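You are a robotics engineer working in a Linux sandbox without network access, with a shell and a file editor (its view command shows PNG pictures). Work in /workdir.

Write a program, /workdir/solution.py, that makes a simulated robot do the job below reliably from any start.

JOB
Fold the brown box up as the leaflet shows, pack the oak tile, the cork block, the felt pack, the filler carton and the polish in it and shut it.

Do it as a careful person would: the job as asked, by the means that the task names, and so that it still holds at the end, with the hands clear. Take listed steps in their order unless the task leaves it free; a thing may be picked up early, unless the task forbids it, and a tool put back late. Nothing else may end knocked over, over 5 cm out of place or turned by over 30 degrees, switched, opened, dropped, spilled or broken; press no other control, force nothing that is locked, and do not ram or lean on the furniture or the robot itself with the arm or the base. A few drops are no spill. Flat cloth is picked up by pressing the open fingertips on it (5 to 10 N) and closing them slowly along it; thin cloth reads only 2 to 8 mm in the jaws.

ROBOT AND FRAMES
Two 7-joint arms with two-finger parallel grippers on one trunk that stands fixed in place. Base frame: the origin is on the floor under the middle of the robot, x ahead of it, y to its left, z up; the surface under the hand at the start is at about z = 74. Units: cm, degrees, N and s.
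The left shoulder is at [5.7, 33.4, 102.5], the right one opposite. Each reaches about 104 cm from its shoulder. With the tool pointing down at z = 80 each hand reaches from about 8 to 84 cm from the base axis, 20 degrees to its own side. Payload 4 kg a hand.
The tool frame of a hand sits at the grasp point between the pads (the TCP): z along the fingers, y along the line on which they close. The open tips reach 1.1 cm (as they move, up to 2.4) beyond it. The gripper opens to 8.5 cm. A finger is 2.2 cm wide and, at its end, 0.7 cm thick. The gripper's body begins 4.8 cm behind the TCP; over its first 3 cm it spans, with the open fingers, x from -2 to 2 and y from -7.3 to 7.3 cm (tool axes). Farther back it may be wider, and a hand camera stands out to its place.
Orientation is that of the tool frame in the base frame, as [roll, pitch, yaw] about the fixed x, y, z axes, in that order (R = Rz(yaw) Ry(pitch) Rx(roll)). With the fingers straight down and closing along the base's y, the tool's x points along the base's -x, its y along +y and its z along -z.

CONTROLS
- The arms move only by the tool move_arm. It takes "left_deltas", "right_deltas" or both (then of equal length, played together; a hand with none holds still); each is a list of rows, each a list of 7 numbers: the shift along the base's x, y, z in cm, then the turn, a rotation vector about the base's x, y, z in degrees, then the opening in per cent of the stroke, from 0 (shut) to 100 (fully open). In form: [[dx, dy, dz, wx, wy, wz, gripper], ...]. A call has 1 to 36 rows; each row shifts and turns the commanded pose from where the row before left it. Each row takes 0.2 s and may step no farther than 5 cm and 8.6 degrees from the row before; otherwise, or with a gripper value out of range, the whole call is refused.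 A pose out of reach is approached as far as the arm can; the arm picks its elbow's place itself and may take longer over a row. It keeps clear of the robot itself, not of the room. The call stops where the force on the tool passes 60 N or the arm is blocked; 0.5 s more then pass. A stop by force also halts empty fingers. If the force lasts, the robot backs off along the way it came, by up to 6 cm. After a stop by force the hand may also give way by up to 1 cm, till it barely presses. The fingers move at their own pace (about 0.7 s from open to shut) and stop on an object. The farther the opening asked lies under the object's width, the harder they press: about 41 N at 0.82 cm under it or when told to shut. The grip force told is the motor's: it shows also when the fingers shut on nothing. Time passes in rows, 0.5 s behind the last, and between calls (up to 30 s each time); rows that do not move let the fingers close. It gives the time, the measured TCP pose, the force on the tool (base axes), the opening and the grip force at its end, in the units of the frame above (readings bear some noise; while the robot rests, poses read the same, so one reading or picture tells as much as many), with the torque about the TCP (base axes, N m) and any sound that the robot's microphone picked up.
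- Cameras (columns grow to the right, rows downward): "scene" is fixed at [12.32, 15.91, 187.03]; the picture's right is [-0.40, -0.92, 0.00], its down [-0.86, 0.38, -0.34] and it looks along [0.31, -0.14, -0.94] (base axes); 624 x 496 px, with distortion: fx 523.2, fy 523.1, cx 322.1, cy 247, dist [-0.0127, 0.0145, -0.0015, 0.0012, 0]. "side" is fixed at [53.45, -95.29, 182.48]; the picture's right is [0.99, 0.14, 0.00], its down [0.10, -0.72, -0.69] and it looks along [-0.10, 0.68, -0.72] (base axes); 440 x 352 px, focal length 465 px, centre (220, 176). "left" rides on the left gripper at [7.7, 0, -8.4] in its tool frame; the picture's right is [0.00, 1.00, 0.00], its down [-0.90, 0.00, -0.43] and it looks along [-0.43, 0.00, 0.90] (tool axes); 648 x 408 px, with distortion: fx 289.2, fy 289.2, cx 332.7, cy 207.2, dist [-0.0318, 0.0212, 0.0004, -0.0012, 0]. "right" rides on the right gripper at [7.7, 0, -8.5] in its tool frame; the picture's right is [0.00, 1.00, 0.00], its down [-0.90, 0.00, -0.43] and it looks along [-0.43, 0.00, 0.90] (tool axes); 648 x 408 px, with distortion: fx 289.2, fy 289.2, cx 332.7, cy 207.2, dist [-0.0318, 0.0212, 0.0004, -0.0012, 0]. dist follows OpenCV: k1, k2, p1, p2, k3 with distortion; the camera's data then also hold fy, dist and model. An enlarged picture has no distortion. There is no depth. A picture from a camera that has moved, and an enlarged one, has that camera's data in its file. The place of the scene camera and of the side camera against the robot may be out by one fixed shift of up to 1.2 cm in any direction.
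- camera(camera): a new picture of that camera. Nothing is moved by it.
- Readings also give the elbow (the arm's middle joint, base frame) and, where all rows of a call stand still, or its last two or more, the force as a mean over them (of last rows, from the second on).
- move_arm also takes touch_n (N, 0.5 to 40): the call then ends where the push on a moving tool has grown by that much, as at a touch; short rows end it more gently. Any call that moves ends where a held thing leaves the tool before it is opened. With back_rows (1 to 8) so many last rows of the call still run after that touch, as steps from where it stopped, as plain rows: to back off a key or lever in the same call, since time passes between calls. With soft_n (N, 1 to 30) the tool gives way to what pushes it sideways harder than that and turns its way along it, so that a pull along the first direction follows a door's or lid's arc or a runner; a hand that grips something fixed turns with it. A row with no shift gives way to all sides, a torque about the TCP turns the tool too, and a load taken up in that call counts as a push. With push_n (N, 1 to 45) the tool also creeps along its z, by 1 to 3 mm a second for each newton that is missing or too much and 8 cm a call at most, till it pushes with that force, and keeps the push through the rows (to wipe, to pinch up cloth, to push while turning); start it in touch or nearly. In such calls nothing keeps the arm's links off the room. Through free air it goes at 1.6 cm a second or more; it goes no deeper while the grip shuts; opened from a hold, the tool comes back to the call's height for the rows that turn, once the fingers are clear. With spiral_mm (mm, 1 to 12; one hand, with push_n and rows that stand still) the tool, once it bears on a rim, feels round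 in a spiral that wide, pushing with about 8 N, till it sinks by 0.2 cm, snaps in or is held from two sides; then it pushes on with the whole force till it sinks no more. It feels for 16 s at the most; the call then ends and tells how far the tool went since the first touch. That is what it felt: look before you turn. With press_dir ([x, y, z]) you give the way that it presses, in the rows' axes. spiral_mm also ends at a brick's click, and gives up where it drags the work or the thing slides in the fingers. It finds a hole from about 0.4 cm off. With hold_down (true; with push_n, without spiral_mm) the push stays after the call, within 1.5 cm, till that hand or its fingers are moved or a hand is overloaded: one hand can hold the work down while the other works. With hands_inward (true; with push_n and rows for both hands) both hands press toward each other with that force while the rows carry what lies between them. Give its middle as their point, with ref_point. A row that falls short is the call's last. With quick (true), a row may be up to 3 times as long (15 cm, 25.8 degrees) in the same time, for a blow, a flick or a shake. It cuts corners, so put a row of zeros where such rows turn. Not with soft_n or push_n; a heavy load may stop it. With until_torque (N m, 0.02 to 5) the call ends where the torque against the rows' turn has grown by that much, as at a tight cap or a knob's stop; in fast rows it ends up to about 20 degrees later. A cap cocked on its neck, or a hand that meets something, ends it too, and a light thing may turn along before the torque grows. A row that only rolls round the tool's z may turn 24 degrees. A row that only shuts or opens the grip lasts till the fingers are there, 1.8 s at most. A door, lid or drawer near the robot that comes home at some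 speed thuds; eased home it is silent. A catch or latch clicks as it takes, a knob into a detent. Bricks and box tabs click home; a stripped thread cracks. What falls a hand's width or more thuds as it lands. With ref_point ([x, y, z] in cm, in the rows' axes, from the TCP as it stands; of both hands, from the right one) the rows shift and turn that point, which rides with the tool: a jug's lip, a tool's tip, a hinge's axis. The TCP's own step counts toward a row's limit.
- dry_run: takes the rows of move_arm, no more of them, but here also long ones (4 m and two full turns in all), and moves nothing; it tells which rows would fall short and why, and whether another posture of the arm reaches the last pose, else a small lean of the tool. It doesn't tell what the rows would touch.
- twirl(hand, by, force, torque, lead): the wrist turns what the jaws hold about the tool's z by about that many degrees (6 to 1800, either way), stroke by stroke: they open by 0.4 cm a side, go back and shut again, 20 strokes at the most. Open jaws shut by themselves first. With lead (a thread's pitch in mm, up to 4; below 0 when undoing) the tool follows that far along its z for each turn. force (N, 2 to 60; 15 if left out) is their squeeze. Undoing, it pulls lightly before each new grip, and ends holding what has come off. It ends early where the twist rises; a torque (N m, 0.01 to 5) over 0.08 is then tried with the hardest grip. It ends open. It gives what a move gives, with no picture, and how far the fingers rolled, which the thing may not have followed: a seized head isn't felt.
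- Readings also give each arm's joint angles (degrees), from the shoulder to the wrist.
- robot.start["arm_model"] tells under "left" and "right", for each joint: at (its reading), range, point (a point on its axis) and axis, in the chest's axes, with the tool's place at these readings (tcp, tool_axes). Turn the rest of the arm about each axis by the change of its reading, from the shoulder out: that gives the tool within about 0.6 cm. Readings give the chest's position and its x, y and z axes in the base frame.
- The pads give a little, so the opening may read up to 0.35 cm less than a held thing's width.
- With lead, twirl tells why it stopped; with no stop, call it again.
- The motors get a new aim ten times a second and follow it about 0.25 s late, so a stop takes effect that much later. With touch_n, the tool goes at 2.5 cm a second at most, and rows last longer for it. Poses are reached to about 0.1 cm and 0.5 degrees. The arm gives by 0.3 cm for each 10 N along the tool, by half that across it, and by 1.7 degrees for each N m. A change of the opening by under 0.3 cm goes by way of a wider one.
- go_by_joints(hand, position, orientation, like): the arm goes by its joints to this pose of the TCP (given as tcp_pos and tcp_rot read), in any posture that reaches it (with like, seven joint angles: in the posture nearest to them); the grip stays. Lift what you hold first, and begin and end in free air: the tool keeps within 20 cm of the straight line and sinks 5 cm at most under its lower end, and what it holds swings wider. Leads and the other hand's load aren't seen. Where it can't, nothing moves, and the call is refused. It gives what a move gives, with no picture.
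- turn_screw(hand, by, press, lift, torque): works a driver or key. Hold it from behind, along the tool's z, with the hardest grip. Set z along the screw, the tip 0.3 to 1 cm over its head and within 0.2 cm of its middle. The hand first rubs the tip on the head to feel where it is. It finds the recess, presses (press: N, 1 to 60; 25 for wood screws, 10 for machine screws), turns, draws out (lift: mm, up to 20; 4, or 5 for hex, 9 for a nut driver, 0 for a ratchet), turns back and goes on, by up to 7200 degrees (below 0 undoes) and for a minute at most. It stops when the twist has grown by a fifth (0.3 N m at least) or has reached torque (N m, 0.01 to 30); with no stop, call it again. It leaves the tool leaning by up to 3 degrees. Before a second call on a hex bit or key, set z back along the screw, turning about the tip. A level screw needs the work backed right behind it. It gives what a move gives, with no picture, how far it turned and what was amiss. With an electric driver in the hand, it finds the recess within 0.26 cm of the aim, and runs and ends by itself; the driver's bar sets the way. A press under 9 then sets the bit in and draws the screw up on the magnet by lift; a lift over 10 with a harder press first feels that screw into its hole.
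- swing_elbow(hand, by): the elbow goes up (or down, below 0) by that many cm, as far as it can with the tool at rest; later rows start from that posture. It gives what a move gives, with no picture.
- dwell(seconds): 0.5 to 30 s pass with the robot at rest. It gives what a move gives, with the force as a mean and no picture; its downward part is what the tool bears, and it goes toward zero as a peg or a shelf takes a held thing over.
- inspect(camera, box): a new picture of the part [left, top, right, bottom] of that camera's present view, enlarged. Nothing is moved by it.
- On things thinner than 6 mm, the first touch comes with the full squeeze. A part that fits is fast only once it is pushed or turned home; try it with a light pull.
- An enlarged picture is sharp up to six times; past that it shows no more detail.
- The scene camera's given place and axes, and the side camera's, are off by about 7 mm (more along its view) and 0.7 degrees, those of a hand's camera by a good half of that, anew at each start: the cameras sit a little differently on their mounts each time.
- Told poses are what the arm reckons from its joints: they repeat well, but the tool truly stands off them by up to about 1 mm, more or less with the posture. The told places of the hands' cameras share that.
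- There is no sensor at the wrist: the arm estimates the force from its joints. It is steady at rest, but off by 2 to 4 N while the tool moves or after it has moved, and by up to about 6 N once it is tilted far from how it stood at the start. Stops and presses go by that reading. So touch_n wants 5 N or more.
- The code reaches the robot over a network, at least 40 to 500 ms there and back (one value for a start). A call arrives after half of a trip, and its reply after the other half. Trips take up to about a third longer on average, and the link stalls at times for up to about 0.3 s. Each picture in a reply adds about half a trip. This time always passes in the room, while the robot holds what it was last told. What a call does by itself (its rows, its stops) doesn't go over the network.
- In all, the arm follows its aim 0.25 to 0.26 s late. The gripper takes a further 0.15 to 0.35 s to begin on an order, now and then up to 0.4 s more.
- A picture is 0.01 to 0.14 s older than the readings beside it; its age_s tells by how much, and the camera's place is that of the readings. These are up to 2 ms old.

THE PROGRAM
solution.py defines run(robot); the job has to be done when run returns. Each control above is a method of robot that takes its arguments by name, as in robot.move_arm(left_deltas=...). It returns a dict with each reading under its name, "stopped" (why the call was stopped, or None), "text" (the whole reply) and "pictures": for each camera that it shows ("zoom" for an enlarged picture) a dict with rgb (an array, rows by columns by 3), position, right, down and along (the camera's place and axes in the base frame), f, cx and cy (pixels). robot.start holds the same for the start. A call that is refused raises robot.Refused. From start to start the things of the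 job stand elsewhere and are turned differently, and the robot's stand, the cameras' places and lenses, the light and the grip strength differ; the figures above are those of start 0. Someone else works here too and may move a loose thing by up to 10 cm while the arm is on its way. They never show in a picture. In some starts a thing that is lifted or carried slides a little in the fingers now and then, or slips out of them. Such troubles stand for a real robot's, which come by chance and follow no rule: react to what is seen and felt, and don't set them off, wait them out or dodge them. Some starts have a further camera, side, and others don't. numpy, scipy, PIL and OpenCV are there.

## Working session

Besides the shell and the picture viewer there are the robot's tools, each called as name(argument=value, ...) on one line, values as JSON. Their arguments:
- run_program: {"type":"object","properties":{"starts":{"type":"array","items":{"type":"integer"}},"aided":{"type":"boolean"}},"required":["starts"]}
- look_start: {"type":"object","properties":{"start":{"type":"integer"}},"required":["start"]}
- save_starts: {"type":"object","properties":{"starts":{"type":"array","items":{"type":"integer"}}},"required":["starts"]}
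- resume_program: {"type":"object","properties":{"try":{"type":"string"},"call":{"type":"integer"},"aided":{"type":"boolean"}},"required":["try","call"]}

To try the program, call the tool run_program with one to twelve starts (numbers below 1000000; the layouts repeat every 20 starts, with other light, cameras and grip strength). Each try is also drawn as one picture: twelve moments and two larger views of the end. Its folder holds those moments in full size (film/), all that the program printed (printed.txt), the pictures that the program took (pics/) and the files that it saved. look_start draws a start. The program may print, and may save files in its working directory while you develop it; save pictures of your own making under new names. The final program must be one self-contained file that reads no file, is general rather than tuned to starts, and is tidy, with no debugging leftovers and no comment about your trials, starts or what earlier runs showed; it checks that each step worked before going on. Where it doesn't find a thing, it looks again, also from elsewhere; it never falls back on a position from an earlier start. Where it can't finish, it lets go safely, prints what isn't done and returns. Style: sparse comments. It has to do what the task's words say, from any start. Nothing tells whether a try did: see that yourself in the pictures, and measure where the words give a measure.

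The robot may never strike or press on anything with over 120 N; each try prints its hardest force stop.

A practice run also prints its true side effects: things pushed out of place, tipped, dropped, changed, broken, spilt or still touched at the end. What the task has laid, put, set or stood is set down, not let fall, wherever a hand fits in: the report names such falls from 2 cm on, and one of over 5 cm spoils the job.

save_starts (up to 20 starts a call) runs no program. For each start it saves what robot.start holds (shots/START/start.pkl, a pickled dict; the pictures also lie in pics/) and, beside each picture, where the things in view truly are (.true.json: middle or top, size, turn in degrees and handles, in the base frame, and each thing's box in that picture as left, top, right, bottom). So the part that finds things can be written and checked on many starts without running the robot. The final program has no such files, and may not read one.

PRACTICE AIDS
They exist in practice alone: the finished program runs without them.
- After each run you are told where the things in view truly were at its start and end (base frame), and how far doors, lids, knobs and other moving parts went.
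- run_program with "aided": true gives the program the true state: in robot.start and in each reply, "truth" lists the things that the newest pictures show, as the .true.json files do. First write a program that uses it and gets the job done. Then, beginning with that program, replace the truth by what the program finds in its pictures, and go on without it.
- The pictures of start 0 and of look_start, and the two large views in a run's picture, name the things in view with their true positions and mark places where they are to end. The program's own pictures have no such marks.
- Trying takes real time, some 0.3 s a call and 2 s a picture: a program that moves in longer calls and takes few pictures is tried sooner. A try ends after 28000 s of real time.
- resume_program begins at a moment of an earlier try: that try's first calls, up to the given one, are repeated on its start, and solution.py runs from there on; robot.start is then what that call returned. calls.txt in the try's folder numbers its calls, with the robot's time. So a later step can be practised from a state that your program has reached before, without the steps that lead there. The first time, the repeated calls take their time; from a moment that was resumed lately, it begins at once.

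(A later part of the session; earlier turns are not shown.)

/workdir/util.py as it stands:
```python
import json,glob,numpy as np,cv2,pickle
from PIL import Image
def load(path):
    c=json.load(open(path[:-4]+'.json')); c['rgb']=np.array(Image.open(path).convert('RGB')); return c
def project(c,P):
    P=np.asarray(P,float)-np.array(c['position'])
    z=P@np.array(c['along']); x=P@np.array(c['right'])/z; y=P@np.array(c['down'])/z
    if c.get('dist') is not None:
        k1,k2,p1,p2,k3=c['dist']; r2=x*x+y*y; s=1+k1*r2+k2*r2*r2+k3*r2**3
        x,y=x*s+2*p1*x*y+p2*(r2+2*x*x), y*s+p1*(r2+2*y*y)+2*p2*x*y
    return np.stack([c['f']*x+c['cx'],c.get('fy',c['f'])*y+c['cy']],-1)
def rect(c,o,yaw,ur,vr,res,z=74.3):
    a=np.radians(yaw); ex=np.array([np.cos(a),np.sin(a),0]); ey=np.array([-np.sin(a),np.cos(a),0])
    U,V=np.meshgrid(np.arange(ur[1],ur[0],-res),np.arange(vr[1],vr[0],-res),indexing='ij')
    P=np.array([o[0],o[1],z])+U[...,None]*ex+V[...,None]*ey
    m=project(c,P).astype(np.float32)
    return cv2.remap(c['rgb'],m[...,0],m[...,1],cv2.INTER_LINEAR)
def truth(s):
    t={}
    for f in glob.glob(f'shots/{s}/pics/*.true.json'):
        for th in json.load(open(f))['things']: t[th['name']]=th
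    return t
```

View /workdir/my/m.png

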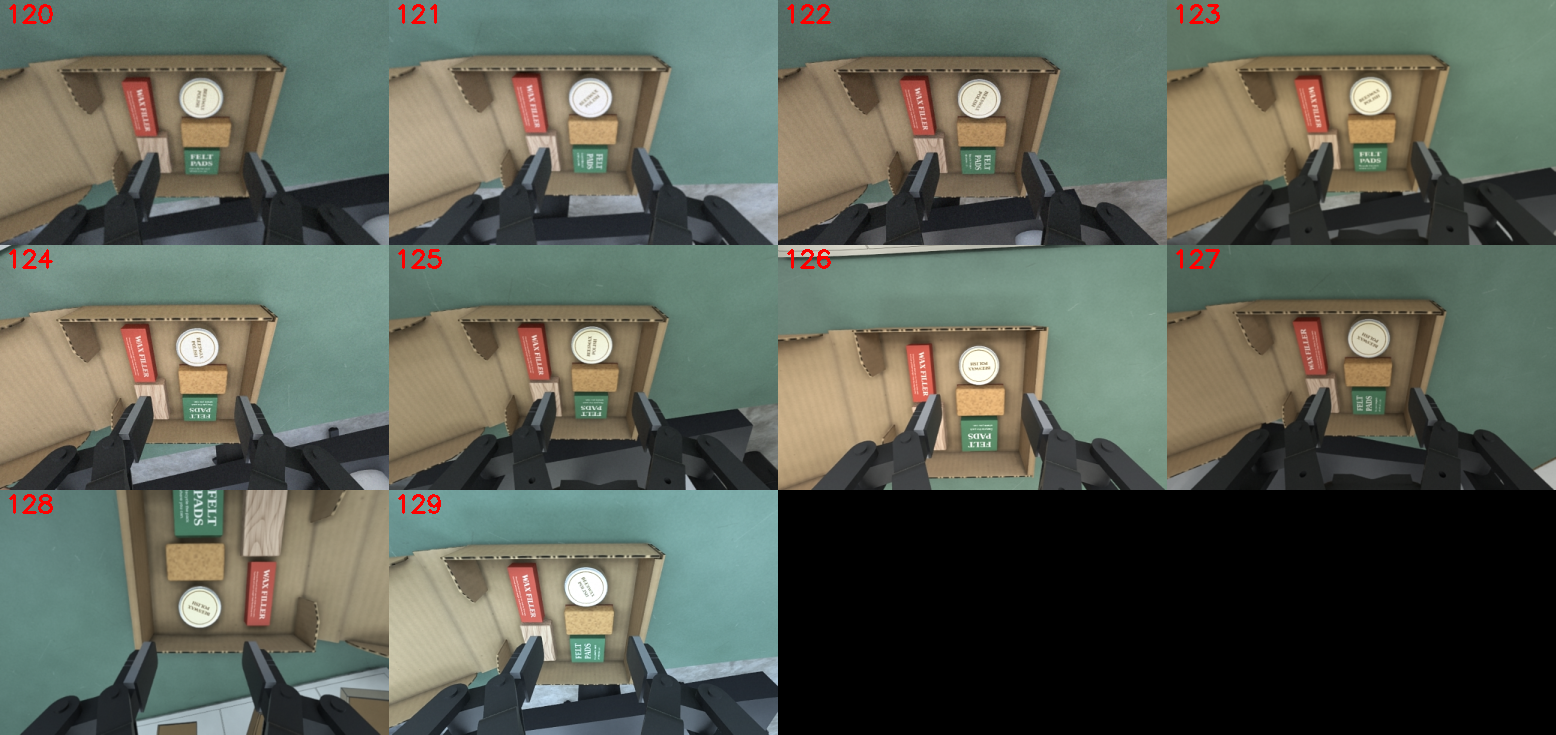

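```bash
cd /workdir && cat my/t33.py; ls runs/084 runs/083; for d in runs/084/*/ runs/083/*/; do echo "== $d"; tail -n 12 $d/printed.txt; done
```

```text
import sys,glob,os
sys.path.insert(0,'.')
import cv2,numpy as np,json
from util import load
tiles=[]
for d in sorted(glob.glob(f'runs/{sys.argv[1]}_*')):
    fs=sorted((f for f in glob.glob(d+'/pics/*_right.png')),key=lambda f:int(os.path.basename(f).split('_')[0]))
    im=cv2.resize(cv2.imread(fs[-int(sys.argv[2])]),None,fx=0.6,fy=0.6,interpolation=cv2.INTER_AREA)
    cv2.putText(im,d[14:],(5,22),0,0.8,(0,0,255),2); tiles.append(im)
while len(tiles)%4: tiles.append(0*tiles[0])
cv2.imwrite('my/m.png',np.vstack([np.hstack(tiles[k:k+4]) for k in range(0,len(tiles),4)]))
== runs/084/*/
== runs/083/*/ls: cannot access 'runs/084': No such file or directory
ls: cannot access 'runs/083': No such file or directory
tail: cannot open 'runs/084/*//printed.txt' for reading: No such file or directory
tail: cannot open 'runs/083/*//printed.txt' for reading: No such file or directory
```

```bash
cd /workdir && for d in runs/084_* runs/083_*; do [ -d $d ] && { echo "== $d"; tail -n 10 $d/printed.txt; }; done; ls runs/084_*120* runs/084_*120*/film
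python3 - <<'E'
import glob,os,cv2,numpy as np
t=[]
for d in sorted(glob.glob('runs/084_*')):
    if not os.path.isdir(d): continue
    fs=sorted(glob.glob(d+'/film/*'))
    im=cv2.imread(fs[-1]); im=cv2.resize(im,(400,int(400*im.shape[0]/im.shape[1])),interpolation=cv2.INTER_AREA)
    im=cv2.resize(im,(400,318))
    cv2.putText(im,d[14:],(5,22),0,0.8,(0,0,255),2); t.append(im)
while len(t)%4: t.append(0*t[0])
cv2.imwrite('my/end084.png',np.vstack([np.hstack(t[k:k+4]) for k in range(0,len(t),4)]))
E
```

```text
== runs/084_start120
The box is folded, packed and shut.
== runs/084_start121
Could not raise the front wall: its edge has not come up
The box is folded, packed and shut.
== runs/084_start122
Could not pack the cork block: it has slipped from the fingers
The box is folded, packed and shut.
== runs/084_start123
The box is folded, packed and shut.
== runs/084_start124
The box is folded, packed and shut.
== runs/084_start125
Could not raise the front wall: the front wall is bent by only 35 degrees
The box is folded, packed and shut.
== runs/084_start126
Could not pack the oak tile: it is not squarely and alone between the fingers
The box is folded, packed and shut.
== runs/084_start127
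Could not raise the front wall: its edge has not come up
The box is folded, packed and shut.
== runs/084_start128
The box is folded, packed and shut.
== runs/084_start129
The box is folded, packed and shut.
== runs/083_start130
Could not raise the front wall: its edge has not come up
Could not lock the front wall: the tabs have not clicked
The box is folded, packed and shut.
== runs/083_start131
Could not pack the polish: it is not squarely and alone between the fingers
The box is folded, packed and shut.
== runs/083_start132
Could not lock the front wall: the front wall is bent by only 52 degrees
Could not lock the front wall: the front wall is bent by only 52 degrees
Could not lock the front wall: the tabs have not clicked
The box is folded, packed and shut.
== runs/083_start133
The box is folded, packed and shut.
== runs/083_start134
Could not pack the filler carton: it has slipped from the fingers
The box is folded, packed and shut.
== runs/083_start135
Could not raise the front wall: its edge has not come up
The box is folded, packed and shut.
== runs/083_start136
Could not raise the front wall: its edge has not come up
Could not raise the front wall: its edge has not come up
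The box is folded, packed and shut.
== runs/083_start137
The box is folded, packed and shut.
== runs/083_start138
Could not pack the oak tile: it has slipped from the fingers
Could not pack the filler carton: it is not squarely and alone between the fingers
The box is folded, packed and shut.
== runs/083_start139
Could not fold the near front ear in: the ear has caught on something
Could not pack the oak tile: the fingers have met something on their way down
The box is folded, packed and shut.
runs/084_start120:
calls.txt
film
film.png
pics
printed.txt
solution.py

runs/084_start120/film:
00_0s.png
01_66s.png
02_107s.png
03_190s.png
04_261s.png
05_382s.png
06_473s.png
07_542s.png
08_603s.png
09_683s.png
10_738s.png
11_820s.png
```

View /workdir/my/end084.png

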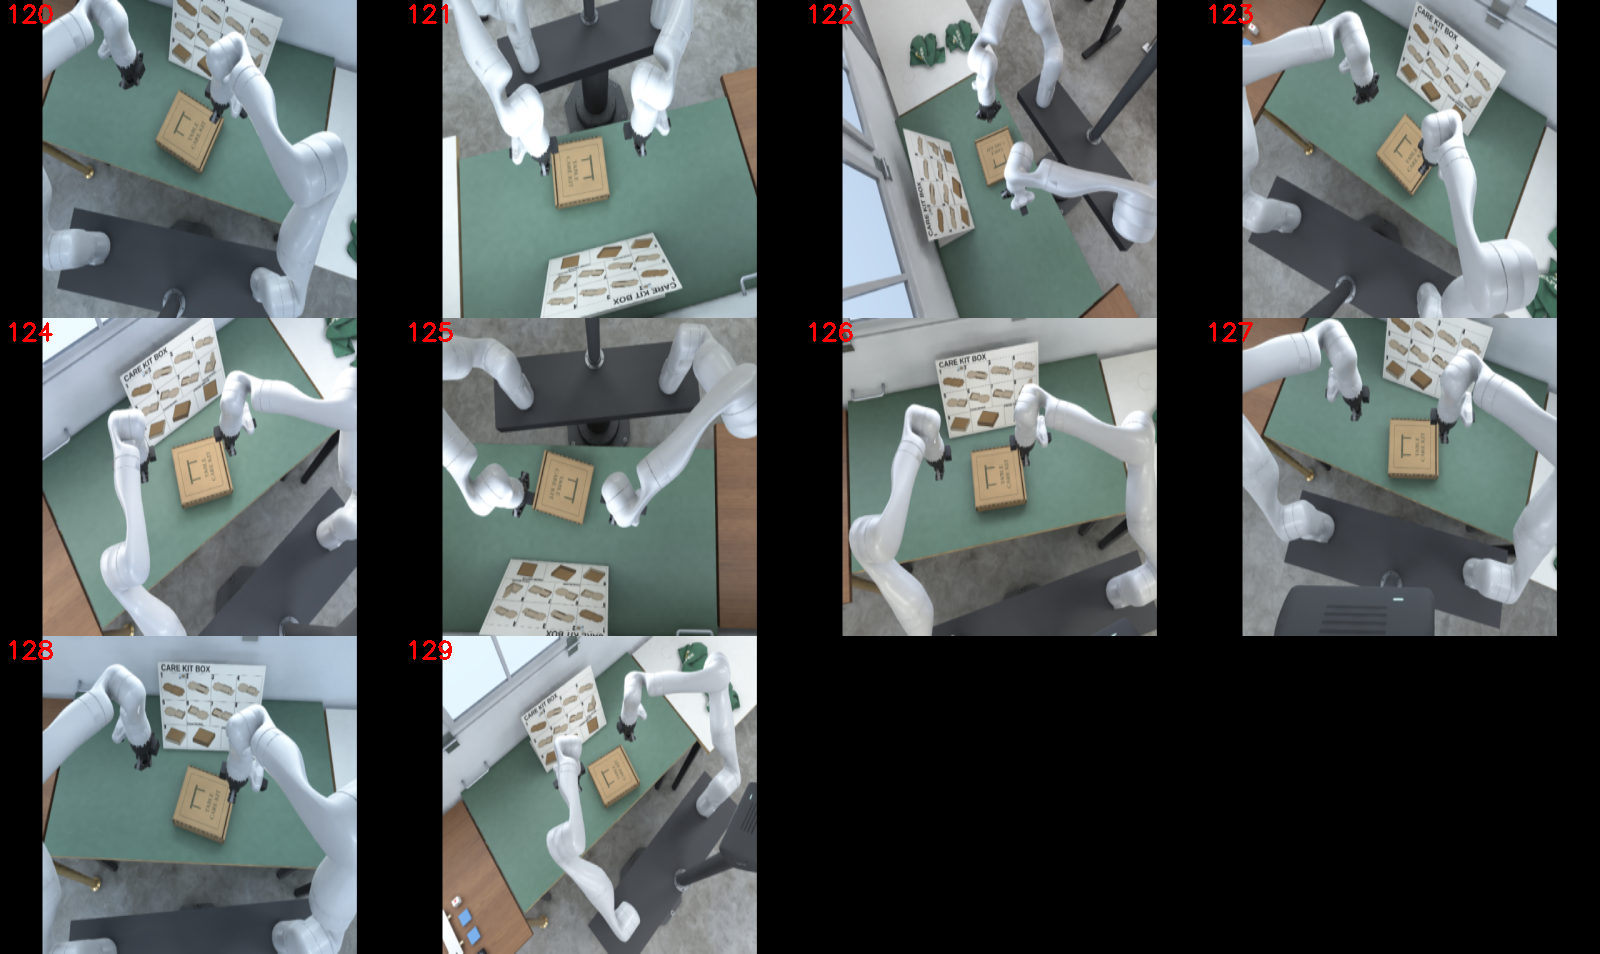

